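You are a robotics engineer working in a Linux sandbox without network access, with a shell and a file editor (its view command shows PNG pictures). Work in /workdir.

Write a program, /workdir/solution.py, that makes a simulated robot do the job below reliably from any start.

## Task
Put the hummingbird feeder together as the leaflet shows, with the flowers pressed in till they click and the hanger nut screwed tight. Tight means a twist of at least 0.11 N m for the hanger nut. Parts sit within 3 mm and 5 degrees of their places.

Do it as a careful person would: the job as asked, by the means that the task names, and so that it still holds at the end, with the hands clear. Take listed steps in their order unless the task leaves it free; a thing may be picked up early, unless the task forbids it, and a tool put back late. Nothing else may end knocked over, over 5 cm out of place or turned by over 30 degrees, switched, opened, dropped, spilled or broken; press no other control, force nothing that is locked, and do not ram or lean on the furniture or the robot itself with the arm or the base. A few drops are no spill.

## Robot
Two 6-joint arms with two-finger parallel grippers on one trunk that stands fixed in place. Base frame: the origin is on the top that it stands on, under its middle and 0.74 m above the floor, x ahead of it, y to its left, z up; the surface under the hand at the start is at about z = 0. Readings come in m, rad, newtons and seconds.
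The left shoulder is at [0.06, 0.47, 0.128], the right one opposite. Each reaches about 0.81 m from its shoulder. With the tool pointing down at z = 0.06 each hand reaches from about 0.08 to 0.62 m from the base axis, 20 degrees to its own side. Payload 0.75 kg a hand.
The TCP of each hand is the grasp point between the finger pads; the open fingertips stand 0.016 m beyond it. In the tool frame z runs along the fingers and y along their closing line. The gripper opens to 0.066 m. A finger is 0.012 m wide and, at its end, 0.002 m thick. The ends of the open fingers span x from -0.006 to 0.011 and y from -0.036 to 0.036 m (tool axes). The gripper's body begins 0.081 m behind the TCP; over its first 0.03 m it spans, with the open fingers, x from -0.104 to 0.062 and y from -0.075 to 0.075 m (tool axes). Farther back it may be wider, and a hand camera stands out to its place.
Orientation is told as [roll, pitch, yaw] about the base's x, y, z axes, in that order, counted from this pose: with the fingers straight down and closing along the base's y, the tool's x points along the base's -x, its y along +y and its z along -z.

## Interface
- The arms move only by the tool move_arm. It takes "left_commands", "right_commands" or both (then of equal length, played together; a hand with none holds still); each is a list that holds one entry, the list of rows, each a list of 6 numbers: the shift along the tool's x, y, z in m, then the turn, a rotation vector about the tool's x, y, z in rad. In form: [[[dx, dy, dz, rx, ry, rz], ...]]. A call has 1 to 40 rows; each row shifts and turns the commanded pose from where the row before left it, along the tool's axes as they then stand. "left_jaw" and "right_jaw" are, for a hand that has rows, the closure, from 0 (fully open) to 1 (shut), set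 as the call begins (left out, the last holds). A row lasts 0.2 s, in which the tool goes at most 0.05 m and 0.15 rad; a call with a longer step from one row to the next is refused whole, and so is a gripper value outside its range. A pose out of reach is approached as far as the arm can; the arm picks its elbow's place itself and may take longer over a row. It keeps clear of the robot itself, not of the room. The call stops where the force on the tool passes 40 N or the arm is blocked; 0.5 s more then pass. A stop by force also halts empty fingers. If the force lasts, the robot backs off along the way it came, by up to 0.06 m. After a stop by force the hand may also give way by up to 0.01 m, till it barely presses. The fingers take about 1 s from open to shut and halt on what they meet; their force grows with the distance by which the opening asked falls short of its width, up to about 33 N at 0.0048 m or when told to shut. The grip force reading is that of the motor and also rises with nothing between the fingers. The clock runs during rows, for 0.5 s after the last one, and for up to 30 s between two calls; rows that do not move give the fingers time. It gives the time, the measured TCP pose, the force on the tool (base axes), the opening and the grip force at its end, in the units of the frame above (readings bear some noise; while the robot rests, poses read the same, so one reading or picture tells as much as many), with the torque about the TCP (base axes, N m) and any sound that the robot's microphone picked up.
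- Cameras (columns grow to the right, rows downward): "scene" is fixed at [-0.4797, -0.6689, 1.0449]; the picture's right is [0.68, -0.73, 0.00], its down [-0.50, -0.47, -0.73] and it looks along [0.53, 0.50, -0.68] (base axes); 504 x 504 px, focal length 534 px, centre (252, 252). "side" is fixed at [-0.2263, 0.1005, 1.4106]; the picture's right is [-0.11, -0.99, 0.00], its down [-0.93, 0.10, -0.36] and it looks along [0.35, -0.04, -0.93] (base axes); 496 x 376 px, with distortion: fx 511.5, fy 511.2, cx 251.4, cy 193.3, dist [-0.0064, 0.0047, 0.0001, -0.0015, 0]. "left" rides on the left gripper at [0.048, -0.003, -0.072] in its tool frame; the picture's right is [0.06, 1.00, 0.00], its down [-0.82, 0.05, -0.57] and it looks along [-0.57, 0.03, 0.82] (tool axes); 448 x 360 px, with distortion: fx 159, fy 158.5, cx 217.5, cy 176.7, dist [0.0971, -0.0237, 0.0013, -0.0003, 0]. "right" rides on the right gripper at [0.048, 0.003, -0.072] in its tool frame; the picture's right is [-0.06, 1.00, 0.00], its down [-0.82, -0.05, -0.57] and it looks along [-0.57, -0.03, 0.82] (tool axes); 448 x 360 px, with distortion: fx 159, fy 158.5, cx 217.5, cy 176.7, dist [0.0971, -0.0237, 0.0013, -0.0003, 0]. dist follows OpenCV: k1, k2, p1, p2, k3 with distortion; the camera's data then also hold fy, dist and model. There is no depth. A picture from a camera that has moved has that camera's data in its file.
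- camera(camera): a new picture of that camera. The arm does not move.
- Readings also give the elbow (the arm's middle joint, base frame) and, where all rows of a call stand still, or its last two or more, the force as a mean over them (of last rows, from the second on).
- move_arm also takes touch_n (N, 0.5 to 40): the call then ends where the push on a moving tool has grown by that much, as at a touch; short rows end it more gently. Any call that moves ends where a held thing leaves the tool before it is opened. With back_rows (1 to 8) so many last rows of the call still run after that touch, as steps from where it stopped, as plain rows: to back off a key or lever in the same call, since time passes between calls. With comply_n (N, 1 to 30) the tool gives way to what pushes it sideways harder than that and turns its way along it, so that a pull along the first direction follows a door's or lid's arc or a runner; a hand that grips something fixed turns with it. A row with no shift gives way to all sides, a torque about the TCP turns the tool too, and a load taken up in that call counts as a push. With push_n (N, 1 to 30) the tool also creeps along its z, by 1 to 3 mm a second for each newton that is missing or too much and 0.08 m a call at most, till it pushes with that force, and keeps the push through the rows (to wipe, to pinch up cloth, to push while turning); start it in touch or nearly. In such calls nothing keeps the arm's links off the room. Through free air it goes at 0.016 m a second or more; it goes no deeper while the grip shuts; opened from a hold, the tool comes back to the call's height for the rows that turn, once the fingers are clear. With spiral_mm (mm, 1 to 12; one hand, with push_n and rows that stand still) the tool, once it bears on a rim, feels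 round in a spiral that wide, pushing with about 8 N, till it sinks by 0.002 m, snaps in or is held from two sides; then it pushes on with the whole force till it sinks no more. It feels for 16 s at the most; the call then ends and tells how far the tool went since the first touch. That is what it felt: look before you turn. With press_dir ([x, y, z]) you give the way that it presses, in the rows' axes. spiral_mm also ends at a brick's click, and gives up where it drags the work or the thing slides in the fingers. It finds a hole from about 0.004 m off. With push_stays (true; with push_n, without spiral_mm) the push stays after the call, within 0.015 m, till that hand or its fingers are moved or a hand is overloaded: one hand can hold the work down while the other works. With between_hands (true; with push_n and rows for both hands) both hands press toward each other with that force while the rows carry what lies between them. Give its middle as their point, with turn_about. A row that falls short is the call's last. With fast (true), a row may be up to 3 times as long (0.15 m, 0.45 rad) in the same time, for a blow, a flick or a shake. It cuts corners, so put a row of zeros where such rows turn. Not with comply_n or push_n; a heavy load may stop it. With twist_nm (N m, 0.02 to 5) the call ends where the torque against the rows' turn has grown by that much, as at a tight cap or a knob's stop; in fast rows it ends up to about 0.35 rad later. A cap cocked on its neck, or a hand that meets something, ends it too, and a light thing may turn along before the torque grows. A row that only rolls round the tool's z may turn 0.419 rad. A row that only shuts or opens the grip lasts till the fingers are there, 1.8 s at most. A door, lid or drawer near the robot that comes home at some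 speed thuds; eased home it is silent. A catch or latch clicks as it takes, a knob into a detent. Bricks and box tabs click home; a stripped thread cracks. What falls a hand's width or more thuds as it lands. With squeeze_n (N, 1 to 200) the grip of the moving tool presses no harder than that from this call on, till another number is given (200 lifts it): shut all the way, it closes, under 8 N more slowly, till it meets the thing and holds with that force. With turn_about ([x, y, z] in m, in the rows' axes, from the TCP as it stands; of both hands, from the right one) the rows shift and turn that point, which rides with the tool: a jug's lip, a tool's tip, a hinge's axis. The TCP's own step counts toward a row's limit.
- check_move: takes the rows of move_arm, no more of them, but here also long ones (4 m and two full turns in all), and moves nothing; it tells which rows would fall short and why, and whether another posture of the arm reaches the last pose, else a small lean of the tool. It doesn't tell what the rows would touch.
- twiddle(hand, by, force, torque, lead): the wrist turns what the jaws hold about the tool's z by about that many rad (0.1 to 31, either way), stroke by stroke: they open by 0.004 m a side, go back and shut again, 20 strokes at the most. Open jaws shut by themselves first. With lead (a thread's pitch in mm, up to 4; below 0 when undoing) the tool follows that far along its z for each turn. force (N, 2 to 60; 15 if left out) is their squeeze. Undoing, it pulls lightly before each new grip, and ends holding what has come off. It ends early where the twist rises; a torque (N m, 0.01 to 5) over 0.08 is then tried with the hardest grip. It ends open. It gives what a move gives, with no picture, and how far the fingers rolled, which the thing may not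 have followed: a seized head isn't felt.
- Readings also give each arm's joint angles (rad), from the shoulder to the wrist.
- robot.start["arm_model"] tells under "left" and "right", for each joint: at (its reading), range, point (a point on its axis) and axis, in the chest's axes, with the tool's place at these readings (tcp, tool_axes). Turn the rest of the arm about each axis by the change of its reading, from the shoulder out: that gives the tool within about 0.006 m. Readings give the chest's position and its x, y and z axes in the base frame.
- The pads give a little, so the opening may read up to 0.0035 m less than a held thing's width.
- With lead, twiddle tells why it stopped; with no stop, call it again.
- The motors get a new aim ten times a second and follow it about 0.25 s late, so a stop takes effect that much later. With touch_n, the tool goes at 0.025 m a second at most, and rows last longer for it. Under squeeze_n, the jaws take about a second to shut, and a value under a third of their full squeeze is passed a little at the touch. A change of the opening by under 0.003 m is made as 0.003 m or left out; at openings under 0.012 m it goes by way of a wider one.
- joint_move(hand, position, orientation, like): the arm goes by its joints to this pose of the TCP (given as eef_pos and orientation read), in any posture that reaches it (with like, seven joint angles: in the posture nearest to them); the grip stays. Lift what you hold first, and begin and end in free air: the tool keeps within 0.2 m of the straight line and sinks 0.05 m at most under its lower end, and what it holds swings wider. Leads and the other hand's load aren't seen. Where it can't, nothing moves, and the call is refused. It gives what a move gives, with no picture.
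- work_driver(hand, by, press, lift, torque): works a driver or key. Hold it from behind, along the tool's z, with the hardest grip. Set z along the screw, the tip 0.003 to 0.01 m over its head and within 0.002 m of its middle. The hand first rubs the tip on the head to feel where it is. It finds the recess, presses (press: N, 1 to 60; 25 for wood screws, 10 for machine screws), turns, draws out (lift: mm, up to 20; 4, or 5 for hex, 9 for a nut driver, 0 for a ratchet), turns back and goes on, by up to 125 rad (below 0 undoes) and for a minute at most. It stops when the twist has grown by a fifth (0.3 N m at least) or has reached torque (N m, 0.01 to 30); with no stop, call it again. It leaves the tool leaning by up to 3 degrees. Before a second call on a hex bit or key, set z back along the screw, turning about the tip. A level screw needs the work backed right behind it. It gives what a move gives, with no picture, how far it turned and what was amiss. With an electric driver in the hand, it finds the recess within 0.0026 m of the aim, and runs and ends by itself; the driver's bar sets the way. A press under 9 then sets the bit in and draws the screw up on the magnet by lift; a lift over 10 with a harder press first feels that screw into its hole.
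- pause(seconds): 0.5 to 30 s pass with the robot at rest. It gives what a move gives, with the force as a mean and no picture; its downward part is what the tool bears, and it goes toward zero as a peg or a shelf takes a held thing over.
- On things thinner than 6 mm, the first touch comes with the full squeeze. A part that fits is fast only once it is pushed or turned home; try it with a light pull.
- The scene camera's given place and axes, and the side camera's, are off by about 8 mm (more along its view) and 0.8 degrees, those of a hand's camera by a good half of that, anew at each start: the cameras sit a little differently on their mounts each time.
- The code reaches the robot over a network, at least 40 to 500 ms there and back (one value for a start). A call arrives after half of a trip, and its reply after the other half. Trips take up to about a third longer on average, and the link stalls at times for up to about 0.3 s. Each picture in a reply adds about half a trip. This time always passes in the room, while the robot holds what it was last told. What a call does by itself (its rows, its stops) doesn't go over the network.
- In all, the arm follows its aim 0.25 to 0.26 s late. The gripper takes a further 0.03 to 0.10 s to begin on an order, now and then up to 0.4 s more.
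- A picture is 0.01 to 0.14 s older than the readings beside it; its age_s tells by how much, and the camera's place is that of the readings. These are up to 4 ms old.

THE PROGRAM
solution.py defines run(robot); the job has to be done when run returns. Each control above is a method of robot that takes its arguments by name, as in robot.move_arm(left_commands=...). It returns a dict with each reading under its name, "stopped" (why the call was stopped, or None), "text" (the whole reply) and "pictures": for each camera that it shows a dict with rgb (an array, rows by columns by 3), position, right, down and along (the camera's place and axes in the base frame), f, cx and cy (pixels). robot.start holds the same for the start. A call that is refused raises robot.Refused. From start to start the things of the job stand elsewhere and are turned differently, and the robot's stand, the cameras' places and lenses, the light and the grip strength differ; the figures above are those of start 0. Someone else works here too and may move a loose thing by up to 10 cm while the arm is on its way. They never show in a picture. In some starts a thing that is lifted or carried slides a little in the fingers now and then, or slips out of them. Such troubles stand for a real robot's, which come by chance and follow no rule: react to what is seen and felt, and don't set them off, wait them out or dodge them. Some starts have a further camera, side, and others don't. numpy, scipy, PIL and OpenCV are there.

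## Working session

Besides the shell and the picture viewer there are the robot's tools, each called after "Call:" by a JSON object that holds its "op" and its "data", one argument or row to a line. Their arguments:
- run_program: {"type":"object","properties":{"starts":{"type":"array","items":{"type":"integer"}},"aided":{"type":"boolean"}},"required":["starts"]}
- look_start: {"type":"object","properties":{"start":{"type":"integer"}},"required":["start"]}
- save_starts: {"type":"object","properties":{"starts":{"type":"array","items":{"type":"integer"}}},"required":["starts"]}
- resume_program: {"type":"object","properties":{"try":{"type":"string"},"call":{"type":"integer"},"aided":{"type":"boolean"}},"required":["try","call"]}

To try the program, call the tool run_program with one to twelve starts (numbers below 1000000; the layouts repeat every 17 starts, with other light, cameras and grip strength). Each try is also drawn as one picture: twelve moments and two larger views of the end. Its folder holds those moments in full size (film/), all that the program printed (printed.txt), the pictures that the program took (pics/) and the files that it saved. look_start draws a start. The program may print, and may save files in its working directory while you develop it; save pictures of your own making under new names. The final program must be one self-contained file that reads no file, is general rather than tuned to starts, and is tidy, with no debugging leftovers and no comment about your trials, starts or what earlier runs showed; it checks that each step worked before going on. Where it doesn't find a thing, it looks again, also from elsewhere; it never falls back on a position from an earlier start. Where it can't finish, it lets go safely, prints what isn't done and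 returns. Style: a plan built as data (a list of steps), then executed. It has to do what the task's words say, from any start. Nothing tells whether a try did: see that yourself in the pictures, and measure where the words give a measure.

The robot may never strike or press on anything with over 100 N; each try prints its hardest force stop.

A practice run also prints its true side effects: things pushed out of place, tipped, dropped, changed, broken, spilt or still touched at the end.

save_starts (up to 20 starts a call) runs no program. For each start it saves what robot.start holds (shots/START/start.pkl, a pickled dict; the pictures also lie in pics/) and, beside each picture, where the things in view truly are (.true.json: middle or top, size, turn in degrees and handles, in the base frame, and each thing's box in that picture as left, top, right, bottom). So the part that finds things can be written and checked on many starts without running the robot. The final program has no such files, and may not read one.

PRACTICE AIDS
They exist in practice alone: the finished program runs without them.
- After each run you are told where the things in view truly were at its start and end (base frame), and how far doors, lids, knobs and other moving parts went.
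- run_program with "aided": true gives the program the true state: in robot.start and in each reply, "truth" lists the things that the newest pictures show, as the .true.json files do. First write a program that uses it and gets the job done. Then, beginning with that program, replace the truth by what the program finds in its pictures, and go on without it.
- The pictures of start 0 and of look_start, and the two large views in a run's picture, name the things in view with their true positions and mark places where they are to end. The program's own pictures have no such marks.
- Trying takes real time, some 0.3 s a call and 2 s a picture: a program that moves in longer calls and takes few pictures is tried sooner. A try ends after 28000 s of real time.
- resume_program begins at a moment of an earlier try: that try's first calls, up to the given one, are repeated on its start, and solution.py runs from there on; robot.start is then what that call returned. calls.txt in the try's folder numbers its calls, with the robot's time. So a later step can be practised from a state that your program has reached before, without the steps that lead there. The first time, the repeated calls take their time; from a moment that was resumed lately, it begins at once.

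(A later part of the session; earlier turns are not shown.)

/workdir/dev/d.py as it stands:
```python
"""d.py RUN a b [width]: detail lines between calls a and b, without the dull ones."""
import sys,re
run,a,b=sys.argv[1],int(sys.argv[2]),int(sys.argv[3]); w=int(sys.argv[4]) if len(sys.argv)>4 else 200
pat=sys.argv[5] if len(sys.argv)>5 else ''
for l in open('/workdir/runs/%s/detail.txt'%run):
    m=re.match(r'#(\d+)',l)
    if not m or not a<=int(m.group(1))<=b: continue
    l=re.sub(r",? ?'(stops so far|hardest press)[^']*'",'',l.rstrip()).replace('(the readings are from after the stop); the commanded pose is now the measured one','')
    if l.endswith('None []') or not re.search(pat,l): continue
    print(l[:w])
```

```bash
cd /workdir/dev; python3 d.py 055_start195 485 520 220 | head -30; echo; python3 d.py 055_start200 535 720 220; grep "stopped\|SETBACK" ../runs/055_start200/detail.txt | cut -c1-220
```

```text
#496 look right w39.4 sh1.00 MISS
#496 LEFT shade@basin p[  0.    0.1 119. ] tilt 0.1 az -76 spin -5.6 sup 1.00/0.74 TRUE [355, 60, 140] foot 0.119 tilt 0
#496 STEP put the rain shade on True t 760.0 real 77 cpu 2
#496 STEP move the feeder within reach from above True t 760.0 real 0 cpu 0
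#496 SETBACK the moat can't be got at ['<lambda>', 'stack', 'bring', 'grip', 'g', 'approach']
#500 look right w39.4 ba0.75 fl0.93 fl0.97 nu0.80 MISS
#500 STUDY True moat@table p[170.9 -88.1   1.9] tilt 0.0 az -31 spin -0.8 sup 0.78/1.00 TRUE [185, -93, 33] foot 0.022 tilt 0
#500 SETBACK the moat can't be got at ['<lambda>', 'stack', 'bring', 'grip', 'g', 'approach']
#503 look right w39.4 ba0.80 fl0.92 nu0.86 MISS
#503 STUDY True moat@table p[170.9 -89.2   2. ] tilt 0.0 az -8 spin 0.7 sup 0.85/1.00 TRUE [185, -93, 33] foot 0.022 tilt 0
#503 SETBACK the moat can't be got at ['<lambda>', 'stack', 'bring', 'grip', 'g', 'approach']
#506 look right w39.4 ba0.77 mo0.63 fl1.00 nu0.77 MISS
#506 STUDY True moat@table p[171.  -88.9   2. ] tilt 0.0 az -8 spin -11.9 sup 0.63/1.00 TRUE [185, -93, 33] foot 0.022 tilt 0
#506 SETBACK the moat can't be got at ['<lambda>', 'stack', 'bring', 'grip', 'g', 'approach']
#509 look right w39.4 ba0.83 fl1.00 nu0.79 MISS
#509 STUDY True moat@table p[171.2 -89.    2.1] tilt 0.0 az -56 spin -4.2 sup 0.87/1.00 TRUE [185, -93, 33] foot 0.022 tilt 0
#509 SETBACK the moat can't be got at ['<lambda>', 'stack', 'bring', 'grip', 'g', 'approach']
#512 look right w39.4 ba0.79 fl0.85 nu0.84 MISS
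#512 STUDY True moat@table p[171.3 -89.    2.1] tilt 0.0 az -13 spin 2.8 sup 0.87/1.00 TRUE [185, -93, 33] foot 0.022 tilt 0
#512 SETBACK the moat can't be got at ['<lambda>', 'stack', 'bring', 'grip', 'g', 'approach']
#515 look right w39.4 ba0.77 mo0.56 fl0.94 nu0.86 MISS
#515 STUDY True moat@table p[171.  -88.9   2.2] tilt 0.0 az -3 spin 7.9 sup 0.56/1.00 TRUE [185, -93, 33] foot 0.022 tilt 0
#515 SETBACK the moat can't be got at ['<lambda>', 'stack', 'bring', 'grip', 'g', 'approach']
#518 look right w39.4 ba0.70 mo0.57 fl0.91 nu0.84 MISS
#518 STUDY True moat@table p[171.  -88.8   2.2] tilt 0.0 az 0 spin 14.4 sup 0.57/1.00 TRUE [185, -93, 33] foot 0.022 tilt 0
#518 SETBACK the moat can't be got at ['<lambda>', 'stack', 'bring', 'grip', 'g', 'approach']
#518 STEP put the ant moat on False t 902.0 real 212 cpu 129

#537 look right w49.3 sh1.00 MISS mo
#537 APPROACH shade@table p[ 373.  -287.7   -0.4] tilt 0.1 az -36 spin -18.5 sup 1.00/0.79 TRUE [375, -288, 21] foot 0.0 tilt 0 right pitch 36 final True q [ 0.12 -0.04  2.29  0.83  0.83  1.35]
#545 look right w26.2 ba0.77 sh0.99 nu0.90 MISS mo shade@right p[-20.8  -0.   45.8] tilt 0.3 az 116 spin 22.6 sup 0.99/0.70 TRUE [376, -288, 51] foot 0.03 tilt 1
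#546   t=896.9 move_arm stopped in row 10 (right hand): the held thing left the tool; the commanded pose is now the measured one ['stopped in row 10 (right hand): the held thing left the tool; the commanded pose is now t
#546 SETBACK the right arm didn't get through: stopped in row 10 (right hand): the held thing left the tool; the commanded pose is now the measured one ['<lambda>', 'stack', 'bring', 'carry', 'sight', 'travel']
#552 look right w38.8 ba0.76 sh0.56 fl0.90 fl0.89 nu1.00 MISS mo
#555 look right w49.0 ba0.77 co0.61 fl0.90 fl0.62 nu0.72 MISS sh,mo
#558 look right w49.0 ba0.73 co0.66 fl0.94 fl0.93 fl0.88 nu0.97 MISS sh,mo
#561 look right w49.0 ba0.64 co0.83 fl0.90 fl0.96 nu0.91 MISS sh,mo
#564 look right w49.0 ba0.67 fl0.57 fl0.96 fl0.72 nu0.82 MISS sh,mo
#567 look right w49.0 ba0.64 co0.81 st0.78 fl0.92 fl0.98 fl0.86 nu0.77 MISS sh,mo
#570 look right w49.0 ba0.74 co0.84 st0.85 fl0.80 fl0.84 fl0.95 fl0.76 nu0.83 MISS sh,mo
#573 look right w49.0 ba0.78 sh0.55 nu0.95 MISS mo
#576 look right w49.0 ba0.73 fl0.97 MISS sh,mo
#579 look right w49.0 ba0.71 co0.56 fl0.98 fl0.90 fl0.95 nu1.00 MISS sh,mo
#582 look right w49.0 ba0.71 co0.56 nu0.79 MISS sh,mo
#585 look right w49.0 ba0.63 co0.76 tu0.64 fl0.86 fl0.98 nu0.82 MISS sh,mo
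#588 look right w49.0 ba0.61 co0.85 st0.82 fl0.96 fl0.98 fl0.86 nu0.77 MISS sh,mo
#591 look right w49.0 ba0.75 co0.84 st0.86 fl0.83 fl0.83 fl0.96 fl0.78 nu0.88 MISS sh,mo
#594 look right w49.0 ba0.76 sh0.61 nu0.91 MISS mo
#597 look right w49.0 ba0.77 co0.54 fl0.68 fl1.00 fl0.93 MISS sh,mo
#597 APPROACH shade@table p[ 289.4 -203.7   -0.6] tilt 0.0 az -76 spin 28.5 sup None TRUE [294, -217, 41] foot -0.006 tilt 16 right pitch 42 final True q [ 1.34 -0.05  2.41 -1.03  0.83 -1.13]
#605   t=994.6 move_arm stopped in row 5 (right hand): the force on the tool passed its limit at 40 N  ['stopped in row 5 (right hand): the force on the tool passed its limit at 40 N ']
#610   t=999.1 move_arm stopped in row 1 (right hand): the force on the tool passed its limit at 49 N  ['stopped in row 1 (right hand): the force on the tool passed its limit at 49 N ']
#613 look right w46.5 ba0.73 fl0.85 fl0.92 fl0.94 fl0.74 nu0.85 MISS sh,mo
#613 SETBACK the shade wasn't gripped ['<lambda>', 'stack', 'bring', 'grip']
#617 look right w46.5 ba0.77 co0.74 fl0.88 fl0.96 fl0.98 fl0.94 nu0.90 MISS sh,mo
#620 look right w46.5 ba0.62 tu0.67 fl0.66 fl0.90 fl0.92 fl0.96 nu0.58 MISS sh,mo
#623 look right w46.5 ba0.68 MISS sh,mo,fl
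#626 look right w46.5 ba0.67 co0.73 st0.67 fl0.70 fl0.94 fl0.98 fl0.88 nu0.77 MISS sh,mo
#629 look right w46.5 ba0.70 co0.84 st0.80 fl0.85 fl0.86 fl0.96 fl0.75 nu0.96 MISS sh,mo
#632 look right w46.5 ba0.71 nu0.82 MISS sh,mo
#635 look right w46.5 ba0.75 MISS sh,mo
#638 look right w46.5  MISS sh,mo
#641 look right w46.5 ba0.80 co0.65 fl0.88 fl0.78 fl0.82 MISS sh,mo
#644 look right w46.5 ba0.74 co0.70 st0.85 fl0.77 fl0.88 fl0.83 fl0.86 nu0.96 MISS sh,mo
#647 look right w46.5 ba0.77 co0.60 fl0.65 nu0.73 MISS sh,mo,fl
#651 look left w66.1 ba0.77 co0.62 fl0.86 fl0.69 fl0.90 fl0.90 nu0.89 MISS sh,mo
#654 look left w66.1 ba0.74 co0.68 st0.73 fl0.98 fl0.93 fl0.97 fl0.92 MISS sh,mo
#657 look left w66.1 ba0.79 MISS sh,mo
#660 look left w66.1 ba0.88 MISS sh,mo
#663 look left w66.1  MISS sh,mo
#666 look left w66.1 ba0.81 MISS sh,mo
#669 look left w66.1 ba0.79 co0.71 fl0.94 fl0.94 MISS sh,mo
#672 look left w66.1 ba0.82 co0.57 tu0.78 fl0.63 fl0.65 MISS sh,mo
#672 SETBACK the shade isn't to be seen ['<lambda>', 'stack', 'bring', 'find']
#676 look right w46.5 ba0.73 co0.87 fl0.94 MISS sh,mo
#679 look right w46.5 ba0.72 co0.89 fl0.96 nu0.93 MISS sh,mo
#682 look right w46.5 ba0.74 co0.58 fl0.58 fl0.94 fl0.72 nu0.72 MISS sh,mo
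#685 look right w46.5 ba0.66 co0.83 sh0.55 st0.80 fl0.80 fl0.88 fl0.98 fl0.88 nu0.67 MISS mo
#688 look right w49.7 ba0.81 co0.69 fl0.84 fl0.98 nu0.68 MISS sh,mo
#691 look right w49.7 ba0.75 co0.67 fl0.89 fl0.93 MISS sh,mo
#694 look right w49.7 ba0.59 fl0.61 fl0.89 fl0.94 fl0.90 nu0.72 MISS sh,mo
#697 look right w49.7 ba0.64 tu0.86 nu0.61 MISS sh,mo,fl,fl
#700 look right w49.7 ba0.66 co0.68 st0.79 fl0.80 fl0.94 fl0.96 fl0.82 nu0.75 MISS sh,mo
#703 look right w49.7 ba0.69 co0.86 st0.88 fl0.88 fl0.80 fl0.96 fl0.80 nu0.92 MISS sh,mo
#706 look right w49.7 ba0.78 nu1.00 MISS sh,mo
#709 look right w49.7 ba0.83 MISS sh,mo
#712 look right w49.7  MISS sh,mo
#715 look right w49.7 ba0.77 co0.68 fl0.80 fl0.86 fl0.83 MISS sh,mo
#718 look right w49.7 ba0.77 co0.71 st0.81 fl0.90 fl0.84 fl0.85 fl0.92 nu1.00 MISS sh,mo
#174 SETBACK the flower can't be put in its place as it is held ['drop_on_rack', 'carry', 'best_frame']
#546   t=896.9 move_arm stopped in row 10 (right hand): the held thing left the tool; the commanded pose is now the measured one ['stopped in row 10 (right hand): the held thing left the tool; the commanded pose is now t
#546 SETBACK the right arm didn't get through: stopped in row 10 (right hand): the held thing left the tool; the commanded pose is now the measured one ['<lambda>', 'stack', 'bring', 'carry', 'sight', 'travel']
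#605   t=994.6 move_arm stopped in row 5 (right hand): the force on the tool passed its limit at 40 N (the readings are from after the stop); the commanded pose is now the measured one ['stopped in row 5 (right hand): th
#610   t=999.1 move_arm stopped in row 1 (right hand): the force on the tool passed its limit at 49 N (the readings are from after the stop); the commanded pose is now the measured one ['stopped in row 1 (right hand): th
#613 SETBACK the shade wasn't gripped ['<lambda>', 'stack', 'bring', 'grip']
#672 SETBACK the shade isn't to be seen ['<lambda>', 'stack', 'bring', 'find']
#746 SETBACK the shade isn't to be seen ['<lambda>', 'stack', 'bring', 'grip', 'g', 'approach', 'find']
#820 SETBACK the shade isn't to be seen ['<lambda>', 'stack', 'bring', 'grip', 'g', 'approach', 'find']
#884   t=1536.2 move_arm stopped in row 4 (right hand): the force on the tool passed its limit at 50 N (the readings are from after the stop); the commanded pose is now the measured one ['stopped in row 4 (right hand): t
#885   t=1537.3 move_arm stopped in row 1 (right hand): the force on the tool passed its limit at 47 N (the readings are from after the stop); the commanded pose is now the measured one ['stopped in row 1 (right hand): t
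#885 SETBACK the right hand met something ['<lambda>', 'stack', 'bring', 'grip', 'settle', 'correct']
#941 SETBACK the shade wasn't gripped ['<lambda>', 'stack', 'bring', 'grip']
#977 SETBACK the shade wasn't gripped ['<lambda>', 'stack', 'bring', 'grip']
```

View /workdir/runs/055_start200/film.png

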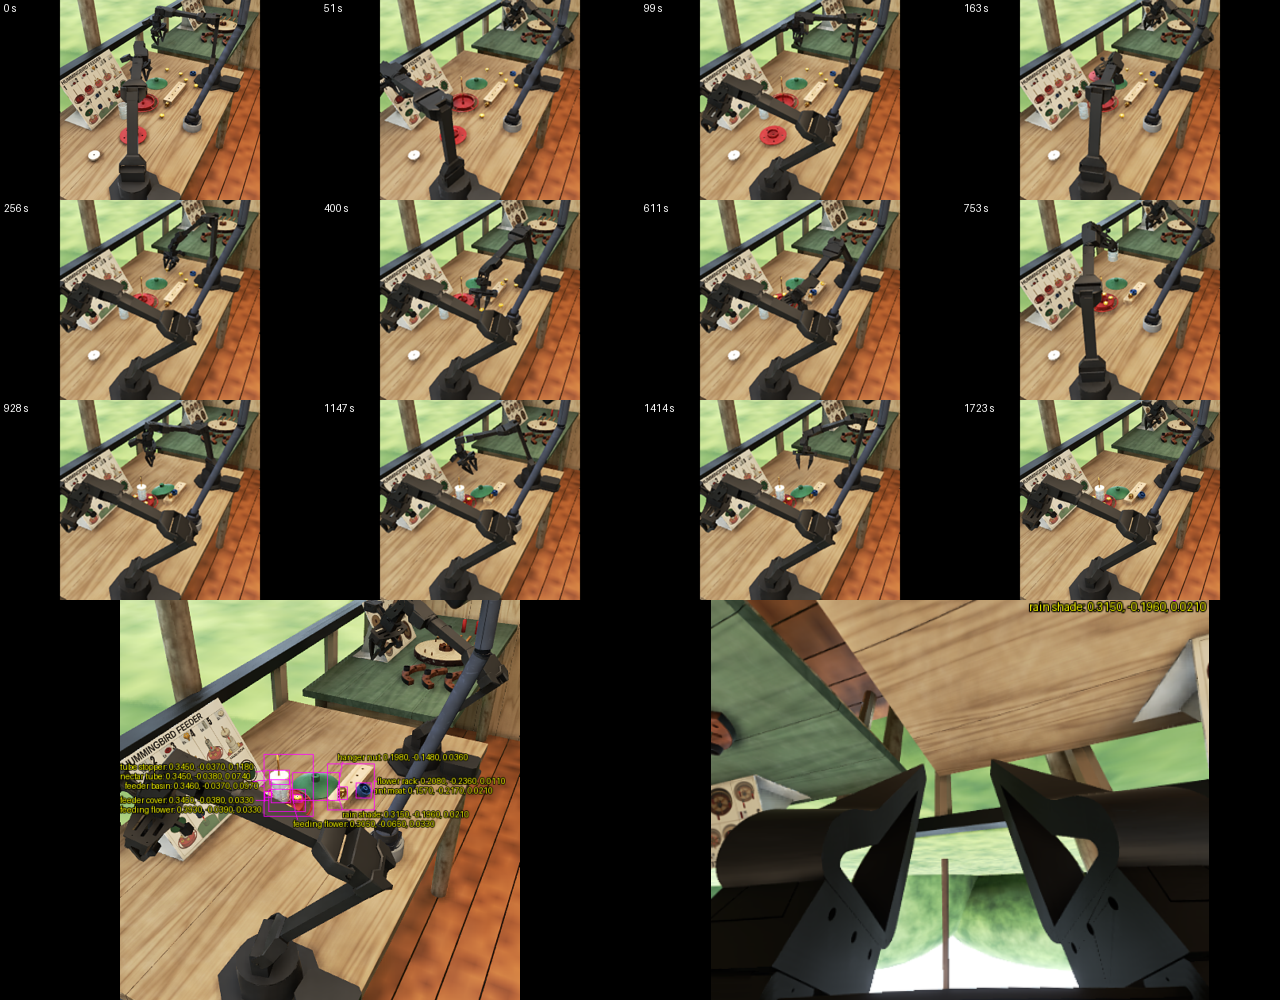

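```bash
cd /workdir/dev; ls; wc -l src/*; ls ../runs | tail -5
```

```text
aims.py
at.py
ba.py
batch.py
bfit.pkl
bfit.py
bfit2.pkl
bfit2.py
build.py
cam0.pkl
common.py
cp.bin
cp.py
cp2.bin
d.py
e.py
e1.py
e_wrap.py
exp
explib.py
final_040.py
final_051.py
g1.png
g2.png
g3.png
grab.py
grav.py
kfit.py
kin.py
lib.py
meas0.py
mksnaps.py
moves.py
o1.txt
o2.txt
rec.py
replay.py
rp.py
sfm.py
sheet.py
sn.py
snaps
src
src_027
src_030
src_032
src_036
src_039
src_042
src_043
src_047
src_048
src_050
src_051
src_a
st.py
sub.py
t1.py
t10.py
t100.py
t101.py
t102.py
t103.py
t104.py
t11.py
t12.py
t13.py
t14.py
t15.py
t16.py
t17.py
t2.py
t20.py
t21.py
t22.py
t23.py
t24.py
t25.py
t26.py
t27.py
t28.py
t29.py
t3.py
t30.py
t31.py
t32.py
t33.py
t34.py
t35.py
t36.py
t37.py
t38.py
t39.py
t4.py
t40.py
t41.py
t42.py
t43.py
t44.py
t45.py
t46.py
t47.py
t48.py
t49.py
t5.py
t50.py
t51.py
t52.py
t53.py
t54.py
t55.py
t56.py
t57.py
t6.py
t60.py
t61.py
t62.py
t63.py
t64.py
t65.py
t66.py
t67.py
t68.py
t69.py
t7.py
t70.py
t71.py
t72.py
t73.py
t74.py
t75.py
t76.py
t77.py
t78.py
t79.py
t8.py
t80.py
t81.py
t82.py
t83.py
t9.py
t90.py
t91.py
t92.py
t93.py
t94.py
t95.py
t96.py
t97.py
t98.py
t99.py
viz.py
vv.py
wrapl.py
    16 src/00_head.py
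   123 src/10_geometry.py
    62 src/20_kinematics.py
     9 src/29_shapes_head.py
   138 src/30_shapes_core.py
    36 src/31_shapes.py
   169 src/40_picture.py
   160 src/45_match.py
   471 src/50_world.py
   182 src/60_space.py
   232 src/70_arm.py
    90 src/75_survey.py
   288 src/80_grasps.py
   509 src/85_job.py
    60 src/90_plan.py
  2545 total
054_start205
055_start195
055_start197
055_start200
055_start202
```

```bash
cd /workdir/dev; cat src/50_world.py
```

```text
# ---------------------------------------------------------------- what is where

PART_KINDS = ['basin', 'cover', 'shade', 'stopper', 'moat', 'tube'] + ['flower'] * 5 + ['nut']
TWINS = {'flower': 'nut', 'nut': 'flower'}  # parts that are easily taken for each other
PAD = np.array([0.004, 0, 0.011])
STATES = 2 * 24 + 6 * len(PART_KINDS)
JOINT_PLAY = 0.0008
CLOSE = 0.28  # the range from which a camera can judge how a part lies


class Rig:
    """An arm as it truly stands: offsets and play of its joints, and how its camera and its base are seated."""

    def __init__(self, hand, start, first):
        self.hand, self.index = hand, np.arange(first, first + 24)
        self.shoulder = np.round(np.add(start['arm_model'][hand]['point'][1], start['chest position']), 3)
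        self.offset, self.play, self.seat, self.base = np.zeros(6), np.zeros(6), pose(), pose(self.shoulder)
        self.lens = Lens(start['pictures'][hand])
        self.q, self.opening = read_joints(start, hand), start[hand + '_grip_width']
        self.mounts, self.shunned = [], []
        self.note_mount(read_tool(start, hand), told_pose(start['pictures'][hand]))

    def note_mount(self, tool, camera):
        self.mounts.append(inv(tool) @ camera)
        mounts = np.array(self.mounts)
        self.mount = pose(np.median(pos(mounts), 0), Rotation.from_matrix(rot(mounts)).mean().as_matrix())

    def shun(self, weight=1.0, q=None):
        """Notes that a try in some posture, or in the present one, came to nothing."""
        self.shunned.append(((self.q if q is None else q).copy(), weight))

    def distaste(self, q):
        bumps = (weight * np.exp(-(((q - bad) * JOINT_LEVERS) ** 2).sum(-1) / 0.15 ** 2)
                 for bad, weight in self.shunned)
        return sum(bumps, np.zeros(q.shape[:-1]))

    def effort(self, q):
        """What counts against a posture: that it is far off, and that it was tried in vain."""
        return 0.5 * np.sqrt(np.linalg.norm((q - self.q) * JOINT_LEVERS, axis=-1)) + self.distaste(q)

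    def read(self, tool):
        self.q = solve_joints(self.shoulder, tool, self.q)

    def chain(self, q):
        points, axes, T = linkage(np.zeros(3), q + self.offset)
        return apply(self.base, points), axes @ rot(self.base).T, self.base @ T

    def joints_for(self, T, like=None):
        """The joint readings at which the tool truly has these poses."""
        return solve_joints(np.zeros(3), inv(self.base) @ T, None if like is None else like + self.offset) - self.offset

    def world(self):
        return self.chain(self.q + self.play)[2]

    def eye(self):
        return self.seat @ self.mount

    def camera(self):
        return self.world() @ self.eye()

    def range_to(self, place):
        return np.linalg.norm(place - pos(self.camera()))

    def jacobian(self, camera=False):
        points, axes, T = self.chain(self.q + self.play)
        J, joints = np.zeros((6, STATES)), twists(axes, points)
        J[:, self.index] = np.c_[joints, joints, nudges(T, pos(T @ self.seat)) * camera, nudges(pose(), pos(self.base))]
        return J

    def correct(self, x):
        self.offset, self.play = self.offset + x[:6], self.play + x[6:12]
        self.seat, self.base = nudged(self.seat, x[12:18]), nudged(self.base, x[18:])


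class Thing:
    """A part. Its pose is relative to its holder: the table (None), a Rig, or the Thing that it is fitted to."""

    def __init__(self, kind, first):
        self.kind, self.shape, self.index = kind, SHAPES[kind], np.arange(first, first + 6)
        self.holder = self.local = self.match = None
        self.sightings = self.misses = self.tries = 0
        self.known = self.done = False
        self.guesses, self.judged_from, self.upset = [], np.inf, kind in TWINS

    @property
    def sure(self):
        return self.known and not self.misses

    @property
    def big(self):
        return self.shape.radius > 0.05

    def forget(self):
        self.known, self.judged_from = False, np.inf

    def frame(self):
        return pose() if self.holder is None else self.holder.world()

    def world(self):
        return self.frame() @ self.local

    def rides(self, other):
        return self.holder is other or isinstance(self.holder, Thing) and self.holder.rides(other)

    def with_riders(self, world):
        return [thing for thing in world.known() if thing is self or thing.rides(self)]

    def covered(self, world):
        """The height up to which other parts are stacked on this one."""
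        return max((pos(t.local)[2] + t.shape.height + 0.003 for t in world.known() if t.holder is self), default=0.0)

    def place(self):
        return apply(self.world(), self.shape.middle)

    def overlaps(self, other):
        return np.linalg.norm(self.place() - other.place()) < 0.7 * (self.shape.radius + other.shape.radius)

    def floor(self):
        return apply(self.world(), self.shape.hull)[:, 2].min()

    def jacobian(self):
        J = np.zeros((6, STATES)) if self.holder is None else self.holder.jacobian()
        J[:, self.index] = nudges(self.frame(), pos(self.world()))
        return J

    def correct(self, x):
        if self.known:
            self.local = nudged(self.local, x)

    def creep(self):
        """Covariance of how far a held part slides down between two looks; a flower also rolls between the pads."""
        sliding = spread(UP * (2 * MM if self.shape.radius > 0.024 else 0.7 * MM), 0, rot(self.frame()).T)
        return sliding + spread([0.6 * MM, 0.6 * MM, 0], UP * 0.08, rot(self.local)) * (self.kind == 'flower')

    def slack(self):
        """Covariance of a small move that may have happened unseen."""
        if self.holder is None:
            drift = 0.03 if self.misses and self.kind == 'basin' else 0.003
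            return table_spread(self.shape, rot(self.local), drift, 0.12)
        if isinstance(self.holder, Rig):
            return pivoted(spread([2 * MM, 1 * MM, 2 * MM], [0.03, 0.08, 0.03]), pos(self.local) - PAD)
        if self.done or self.kind == 'nut':
            return spread(0.2 * MM, [0.002, 0.002, 0.1])
        return spread([0.4 * MM, 0.4 * MM, 2 * MM], [0.01, 0.01, 0.1])


def table_spread(shape, R, shift, spin):
    """Covariance for a part that rests on the table."""
    level = R[2, 2] > 0.98
    lean = 0.001 if level and shape.radius > 0.02 else 0.015 if level else 0.04
    return spread([shift, shift, 0.15 * MM if level else 0.6 * MM], [lean, lean, spin])


class World:
    """A Kalman filter over both arms' errors and all parts' poses."""

    def __init__(self, start):
        self.rigs = {hand: Rig(hand, start, 24 * k) for k, hand in enumerate(HANDS)}
        self.things = [Thing(kind, 48 + 6 * k) for k, kind in enumerate(PART_KINDS)]
        self.fixtures, self.hints = {}, {kind: [] for kind in SHAPES}
        rig = np.r_[[0.025, 0.015, 0.015, 0.065, 0.04, 0.04], [JOINT_PLAY] * 6, [0.0045] * 3, [0.008] * 3,
                    [0.009, 0.004, 0.003], [0.006] * 3]
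        self.P = np.diag(np.r_[rig, rig, np.zeros(STATES - 48)] ** 2)

    def all_of(self, kind):
        return [thing for thing in self.things if thing.kind == kind]

    def __getitem__(self, kind):
        return self.all_of(kind)[0]

    def known(self):
        return [thing for thing in self.things if thing.known]

    def wanted(self, kind):
        """The loose parts of a kind that are unknown or were missed."""
        return [thing for thing in self.all_of(kind) if not thing.sure and thing.holder is None]

    def reset(self, index, covariance):
        self.P[index], self.P[:, index] = 0, 0
        self.P[np.ix_(index, index)] = covariance

    def loosen(self, thing, covariance):
        self.P[np.ix_(thing.index, thing.index)] += covariance

    def put(self, thing, holder, T, covariance):
        """Gives a part a new holder and a new pose in the base frame."""
        thing.known, thing.holder, thing.misses, thing.guesses = True, holder, 0, []
        thing.local = inv(thing.frame()) @ T
        self.reset(thing.index, covariance)

    def lose(self, thing, guesses):
        """Takes a part for lost under where it was; guesses are holders and poses on them where it may have landed."""
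        T = thing.shape.resting(thing.place(), turn(2, azimuth(thing.world()[:3, 0])))
        self.put(thing, None, T, table_spread(thing.shape, rot(T), 0.004, 0.1))
        thing.misses, thing.guesses, thing.upset = 1, guesses, True
        for flower in self.all_of('flower'):
            flower.misses += flower.rides(thing)

    def release(self, thing):
        """Takes a part for lying loose where it is."""
        thing.local, thing.holder = thing.world(), None
        self.reset(thing.index, spread(2 * MM, 0.05))

    def question(self, thing):
        """Has a part that can't be got at judged anew, and forgets what may never have been there."""
        for loose in self.known():
            if loose.holder is None and loose.kind != 'basin':
                if loose.misses or loose is thing and thing.judged_from > CLOSE:
                    loose.forget()
                elif loose is thing:
                    thing.judged_from = np.inf

    def relative(self, rig, thing):
        """A part's pose in a hand camera's frame, and how it changes with the filter's states."""
        camera, T = rig.camera(), thing.world()
        J = thing.jacobian() - rig.jacobian(camera=True)
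        return inv(camera) @ T, np.r_[rot(camera).T @ (J[:3] + np.cross(J[3:].T, pos(T)).T), rot(camera).T @ J[3:]]

    def surprise(self, J, match):
        """How unlikely a match is by the filter's lights, as a squared number of deviations."""
        S = J @ self.P @ J.T + match.blur()
        x = S @ np.linalg.solve(match.H @ S + np.eye(6), match.g)
        return x @ np.linalg.solve(S, x) + (x - match.x) @ match.H @ (x - match.x)

    def update(self, J, H, g, blur):
        PJ = self.P @ J.T
        mix = np.linalg.inv(H @ (J @ PJ + blur) + np.eye(6))
        x = PJ @ mix @ g
        self.P -= PJ @ mix @ H @ PJ.T
        self.P = (self.P + self.P.T) / 2
        for item in list(self.rigs.values()) + self.things:
            item.correct(x[item.index])

    def in_front(self, rig, but=None):
        """The other parts, as seen from a hand's camera."""
        back = inv(rig.camera())
        return [(thing.shape, back @ thing.world()) for thing in self.things
                if (thing.sure or thing.holder is rig) and thing is not but]

    def observe(self, rig, data):
        """Takes in a hand camera's picture: follows the known parts, then looks for the others."""
        rig.read(told_pose(data) @ inv(rig.mount))
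        rig.play = np.zeros(6)
        self.reset(rig.index[6:12], np.eye(6) * JOINT_PLAY ** 2)
        picture = Picture(data['rgb'], rig.lens, rig.camera())
        for thing in self.things:
            thing.match = None
            if thing.holder is rig:
                self.loosen(thing, thing.creep())
        for thing in sorted(self.known(), key=lambda t: (t.misses, -min(t.sightings, 3))):
            self.follow(rig, picture, thing)
            if thing.match and rig.range_to(thing.place()) < 0.75 * thing.judged_from:
                self.recheck(rig, picture, thing)
        self.renumber(rig, picture)
        self.discover(rig, picture)
        self.weed()
        return picture

    def follow(self, rig, picture, thing):
        guess, J = self.relative(rig, thing)
        centre = apply(guess, thing.shape.middle)
        far = np.linalg.norm(centre)
        if centre[2] < 0.35 * far - thing.shape.size or far > 0.33 + 7 * thing.shape.radius:
            return
        basin, others = self['basin'], self.in_front(rig, thing)
        loose = [thing, basin] if thing.big and thing.holder is basin and basin.match is None else [thing]
        prior = J @ self.P @ J.T + sum(J[:, part.index] @ part.slack() @ J[:, part.index].T for part in loose)
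        shape = SHINY_NUT if thing.kind == 'nut' and thing.holder is not None else thing.shape
        match = Match(picture, shape, guess, prior, others).fit()
        may_spin = thing.shape.five and not isinstance(thing.holder, Thing) and abs(axis_of(thing.world())[2]) > 0.9
        if may_spin and match.support > 0.4 and match.spin_support < 0.5:
            spin = match.spin()
            better = Match(picture, thing.shape, guess @ pose(R=turn(2, spin)), prior, others).fit()
            if better.spin_support > max(match.spin_support + 0.2, 0.5) and better.spun.sum() > 13:
                match, thing.local = better, thing.local @ pose(R=turn(2, spin))
                self.loosen(thing, spread(0, [0, 0, 0.2], rot(thing.local)))
        if match.support < 0.55:
            thing.misses += match.support < 0.4 and match.view > 0.6 and match.count > 14
            return
        if match.view < 0.25 and match.count < 40:
            return
        if self.surprise(J, match) > 20:
            unmoved = Match(picture, shape, match.guess, J @ self.P @ J.T + match.blur(), others).fit()
            if match.support > unmoved.support + 0.12:
                for part in loose:
                    self.loosen(part, 4 * part.slack())
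            else:
                match = unmoved
        self.accept(thing, match, J)
        loose[-1].misses = 0

    def renumber(self, rig, picture):
        """When a flower on the cover is missed, turns the feeder by fifths till its flowers are where they are seen."""
        basin, at, back = self['basin'], self['basin'].local, inv(rig.camera())
        flowers = [flower for flower in self.all_of('flower') if flower.holder is self['cover']]
        if all(flower.sure for flower in flowers) or not (basin.match or self['cover'].match):
            return

        def proof(fifths):
            basin.local = at @ pose(R=turn(2, fifths * FIFTH))
            matches = [Match(picture, flower.shape, back @ flower.world(), spread(1.5 * MM, 0.03),
                             self.in_front(rig, flower)).fit() for flower in flowers]
            return sum((match.support - 0.45) * match.view for match in matches) - 0.3 * (fifths > 0)

        basin.local = at @ pose(R=turn(2, max(range(5), key=proof) * FIFTH))

    def weed(self):
        """Of two loose parts that seem to lie in the same place, forgets the one that was seen less well."""
        loose = sorted((t for t in self.known() if t.holder is None and not t.big),
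                       key=lambda t: (t.misses, t.judged_from))
        for first, second in combinations(loose, 2):
            if first.known and second.known and first.overlaps(second):
                second.forget()

    def accept(self, thing, match, J):
        doubt = max(1, self.surprise(J, match) / 8)
        self.update(J, match.H / doubt, match.g / doubt, match.blur() * doubt)
        thing.match, thing.misses = match, 0
        thing.sightings += 1

    def identify(self, rig, picture, thing, place, floor, others):
        """Tries the ways in which a part can lie on a level floor about a place; gives the best match.
        Its less usual ways need more proof from afar, and unless it is easily upset or has fallen."""
        camera, shape, proof = rig.camera(), thing.shape, max(rig.range_to(place) / 0.15, 1) * (1 if thing.upset else 4)
        axes, matches = np.kron(np.eye(2), rot(camera).T), []

        def attempt(rest, yaw, about, shift, spin):
            R = turn(2, yaw) @ shape.rests[rest]
            prior = axes @ table_spread(shape, R, shift, spin) @ axes.T + spread(1.5 * MM, 0.015)
            guess = inv(camera) @ shape.resting(about, R, floor)
            match = Match(picture, shape, guess, prior + self.doubt(rig, place), others).fit()
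            match.merit = match.judged() * (1, 0.94, 0.92, 0.78)[rest] ** proof
            matches.append(match)
            return match

        lying = [rest for rest, R in enumerate(shape.rests) if abs(R[2, 2]) < 0.98]
        for rest, R in enumerate(shape.rests):
            if rest in lying:
                tried = [attempt(rest, yaw, place, 0.3 * shape.radius, 0.3) for yaw in np.arange(8) * np.pi / 4]
                for match in sorted(tried, key=lambda match: -match.merit)[:2]:
                    T = camera @ match.pose
                    attempt(lying[0], azimuth(axis_of(T)), apply(T, shape.middle), 0.15 * shape.radius, 0.2)
                continue
            first = attempt(rest, 0, place, 0.3 * shape.radius, 0.05)
            if shape.five and first.support > 0.25:
                T = camera @ first.pose
                yaw = azimuth((rot(T) @ turn(2, first.spin()))[:, 0]) - azimuth(R[:, 0])
                attempt(rest, yaw, apply(T, shape.middle), 0.1 * shape.radius, 0.1).merit *= 1.1
            if max(match.merit for match in matches) > 0.8:
                break
        return max(matches, key=lambda match: match.merit)

    def doubt(self, rig, place):
        """Covariance that the arm's errors give to the table under a place, in the camera's frame."""
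        camera, J = rig.camera(), rig.jacobian(camera=True)
        J = np.r_[J[:3] + np.cross(J[3:].T, place).T, J[3:]] * np.array([0, 0, 1, 1, 1, 0])[:, None]
        J = np.kron(np.eye(2), rot(camera).T) @ J
        return J @ self.P @ J.T

    def adopt(self, rig, thing, match):
        """Takes a match for a part that lies loose, whatever was known of it before."""
        if thing.kind == 'basin' and thing.known:
            match.renumber(inv(rig.camera()) @ thing.world())
        T = rig.camera() @ match.guess
        self.put(thing, None, T, table_spread(thing.shape, rot(T), 0.1, 0.5))
        thing.sightings, thing.judged_from = 0, rig.range_to(thing.place())
        self.accept(thing, match, self.relative(rig, thing)[1])

    def recheck(self, rig, picture, thing):
        """Judges anew how a loose part lies, and whether it isn't rather a twin that is still wanted."""
        if thing.holder is not None or thing.kind == 'basin' or not thing.known:
            return
        where = thing.place(), thing.floor(), self.in_front(rig, thing)
        match = self.identify(rig, picture, thing, *where)
        for twin in sorted(self.wanted(TWINS.get(thing.kind)), key=lambda twin: twin.known)[:1]:
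            rival = self.identify(rig, picture, twin, *where)
            if rival.merit > max(match.merit + 0.15, 0.6):
                thing.forget()
                return self.adopt(rig, twin, rival)
        if match.merit < 0.5:
            return
        thing.judged_from = rig.range_to(thing.place())
        if thing.match is None or (angle_between(axis_of(match.pose), axis_of(thing.match.pose)) > 0.2
                                   and match.merit > thing.match.judged() + 0.08 * (thing.kind == 'nut')):
            self.adopt(rig, thing, match)

    def try_guesses(self, rig, picture, thing):
        """Looks for a lost part at the places on the feeder where it may have landed."""
        camera, others, found = rig.camera(), self.in_front(rig, thing), []
        for holder, local in thing.guesses:
            prior = spread([2 * MM, 2 * MM, 3 * MM], [0.08, 0.08, 0.3], rot(camera).T)
            match = Match(picture, thing.shape, inv(camera) @ holder.world() @ local, prior, others).fit()
            if thing.shape.five and match.support > 0.3:
                match = Match(picture, thing.shape, match.pose @ pose(R=turn(2, match.spin())), prior, others).fit()
            found.append((match.judged(), holder, match))
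        merit, holder, match = max(found, key=lambda item: item[0])
        if merit > 0.55:
            self.put(thing, holder, camera @ match.guess, spread([2 * MM, 2 * MM, 4 * MM], [0.1, 0.1, 0.3]))
            self.accept(thing, match, self.relative(rig, thing)[1])

    def discover(self, rig, picture):
        """Looks for parts that are unknown or were missed among the patches of colour that nothing explains."""
        for thing in self.things:
            if not thing.sure and thing.guesses:
                self.try_guesses(rig, picture, thing)
        for kind in filter(self.wanted, dict.fromkeys(PART_KINDS)):
            shape = SHAPES[kind]
            for place, floor in self.patches(rig, picture, shape):
                wanted = self.wanted(kind)
                if not wanted or any(np.linalg.norm(t.place() - place) < 0.7 * shape.radius
                                     for t in self.all_of(kind) if t.sure):
                    continue
                thing = min(wanted, key=lambda t: np.linalg.norm(t.place() - place) if t.known else 0.04)
                match = self.identify(rig, picture, thing, place, floor, self.in_front(rig))
                self.hints[kind] = [hint for hint in self.hints[kind] if np.linalg.norm(hint - place) > 0.03]
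                if match.merit > 0.55:
                    self.adopt(rig, thing, match)
                elif match.merit > 0.2:
                    self.hints[kind].append(place)

    def footing(self, shape, camera, ray):
        """The place of a part that is seen along a ray, and the level that it lies on: the cover, rack or table."""
        cover, rack = self['cover'], self.fixtures.get('rack')

        def place(floor):
            return at_height(camera, ray, floor + min(shape.middle[2], 0.02 if shape.five else 1))

        if cover.known and shape.radius < 0.025 and cover.holder is self['basin']:
            centre = apply(cover.world(), UP * PLATE)
            if np.linalg.norm((place(centre[2]) - centre)[:2]) < cover.shape.radius:
                return place(centre[2]), centre[2]
        if rack and all(rack.distance(place(floor) * [1, 1, 0]) < MM for floor in (0, RACK[2])):
            return place(RACK[2]), RACK[2]
        return place(0), 0.0

    def patches(self, rig, picture, shape):
        """Places and floors under unexplained patches of a shape's colour and of about its size."""
        camera, lens = rig.camera(), rig.lens
        mask = ((picture.maps[shape.colour] > 0.4) & (picture.blocked == 0)).astype(np.uint8)
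        for other, at in self.in_front(rig):
            if other.colour == shape.colour or any({other.colour, shape.colour} <= alike for alike in (PALE, GOLDEN)):
                blank(mask, lens, apply(at, other.hull[other.hull[:, 2] < 0.1]))
            if other.height > 0.1:
                rod = np.concatenate([5 * MM * COMPASS + UP * z for z in np.arange(0.02, 0.21, 0.02)])
                blank(mask, lens, apply(at, rod))
        for name, fixture in self.fixtures.items():
            if name == 'leaflet' or shape.colour in PALE:
                blank(mask, lens, apply(inv(camera), fixture.outline()))
        mask = cv2.morphologyEx(cv2.morphologyEx(mask, cv2.MORPH_CLOSE, disc(3)), cv2.MORPH_OPEN, disc(3))
        _, labels, stats, centres = cv2.connectedComponentsWithStats(mask)
        places = []
        for label in 1 + np.argsort(-stats[1:, 4])[:25]:
            area, (place, floor) = stats[label, 4], self.footing(shape, camera, lens.rays(centres[label]))
            if area < 25 or not on_table(place) or rig.range_to(place) > 0.35 + 6 * shape.radius:
                continue
            hull = apply(inv(camera), shape.hull[shape.hull[:, 2] < 0.1] + np.r_[place[:2], floor])
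            expected = cv2.contourArea(cv2.convexHull(np.float32(lens.project(hull))))
            if 0.25 * expected < area < 1.8 * expected and picture.toned(shape.colour, labels == label):
                places.append((place, floor))
        return places[:7]


def blank(mask, lens, points):
    """Clears what the hull of some points in the camera's frame covers of a mask."""
    points = points[points[:, 2] > 0.2 * np.linalg.norm(points, axis=1)]
    if len(points) > 2:
        hull = cv2.convexHull(np.int32(np.round(lens.project(points))))
        cv2.fillConvexPoly(mask, hull, 0)
        cv2.polylines(mask, [hull], True, 0, 3)
```

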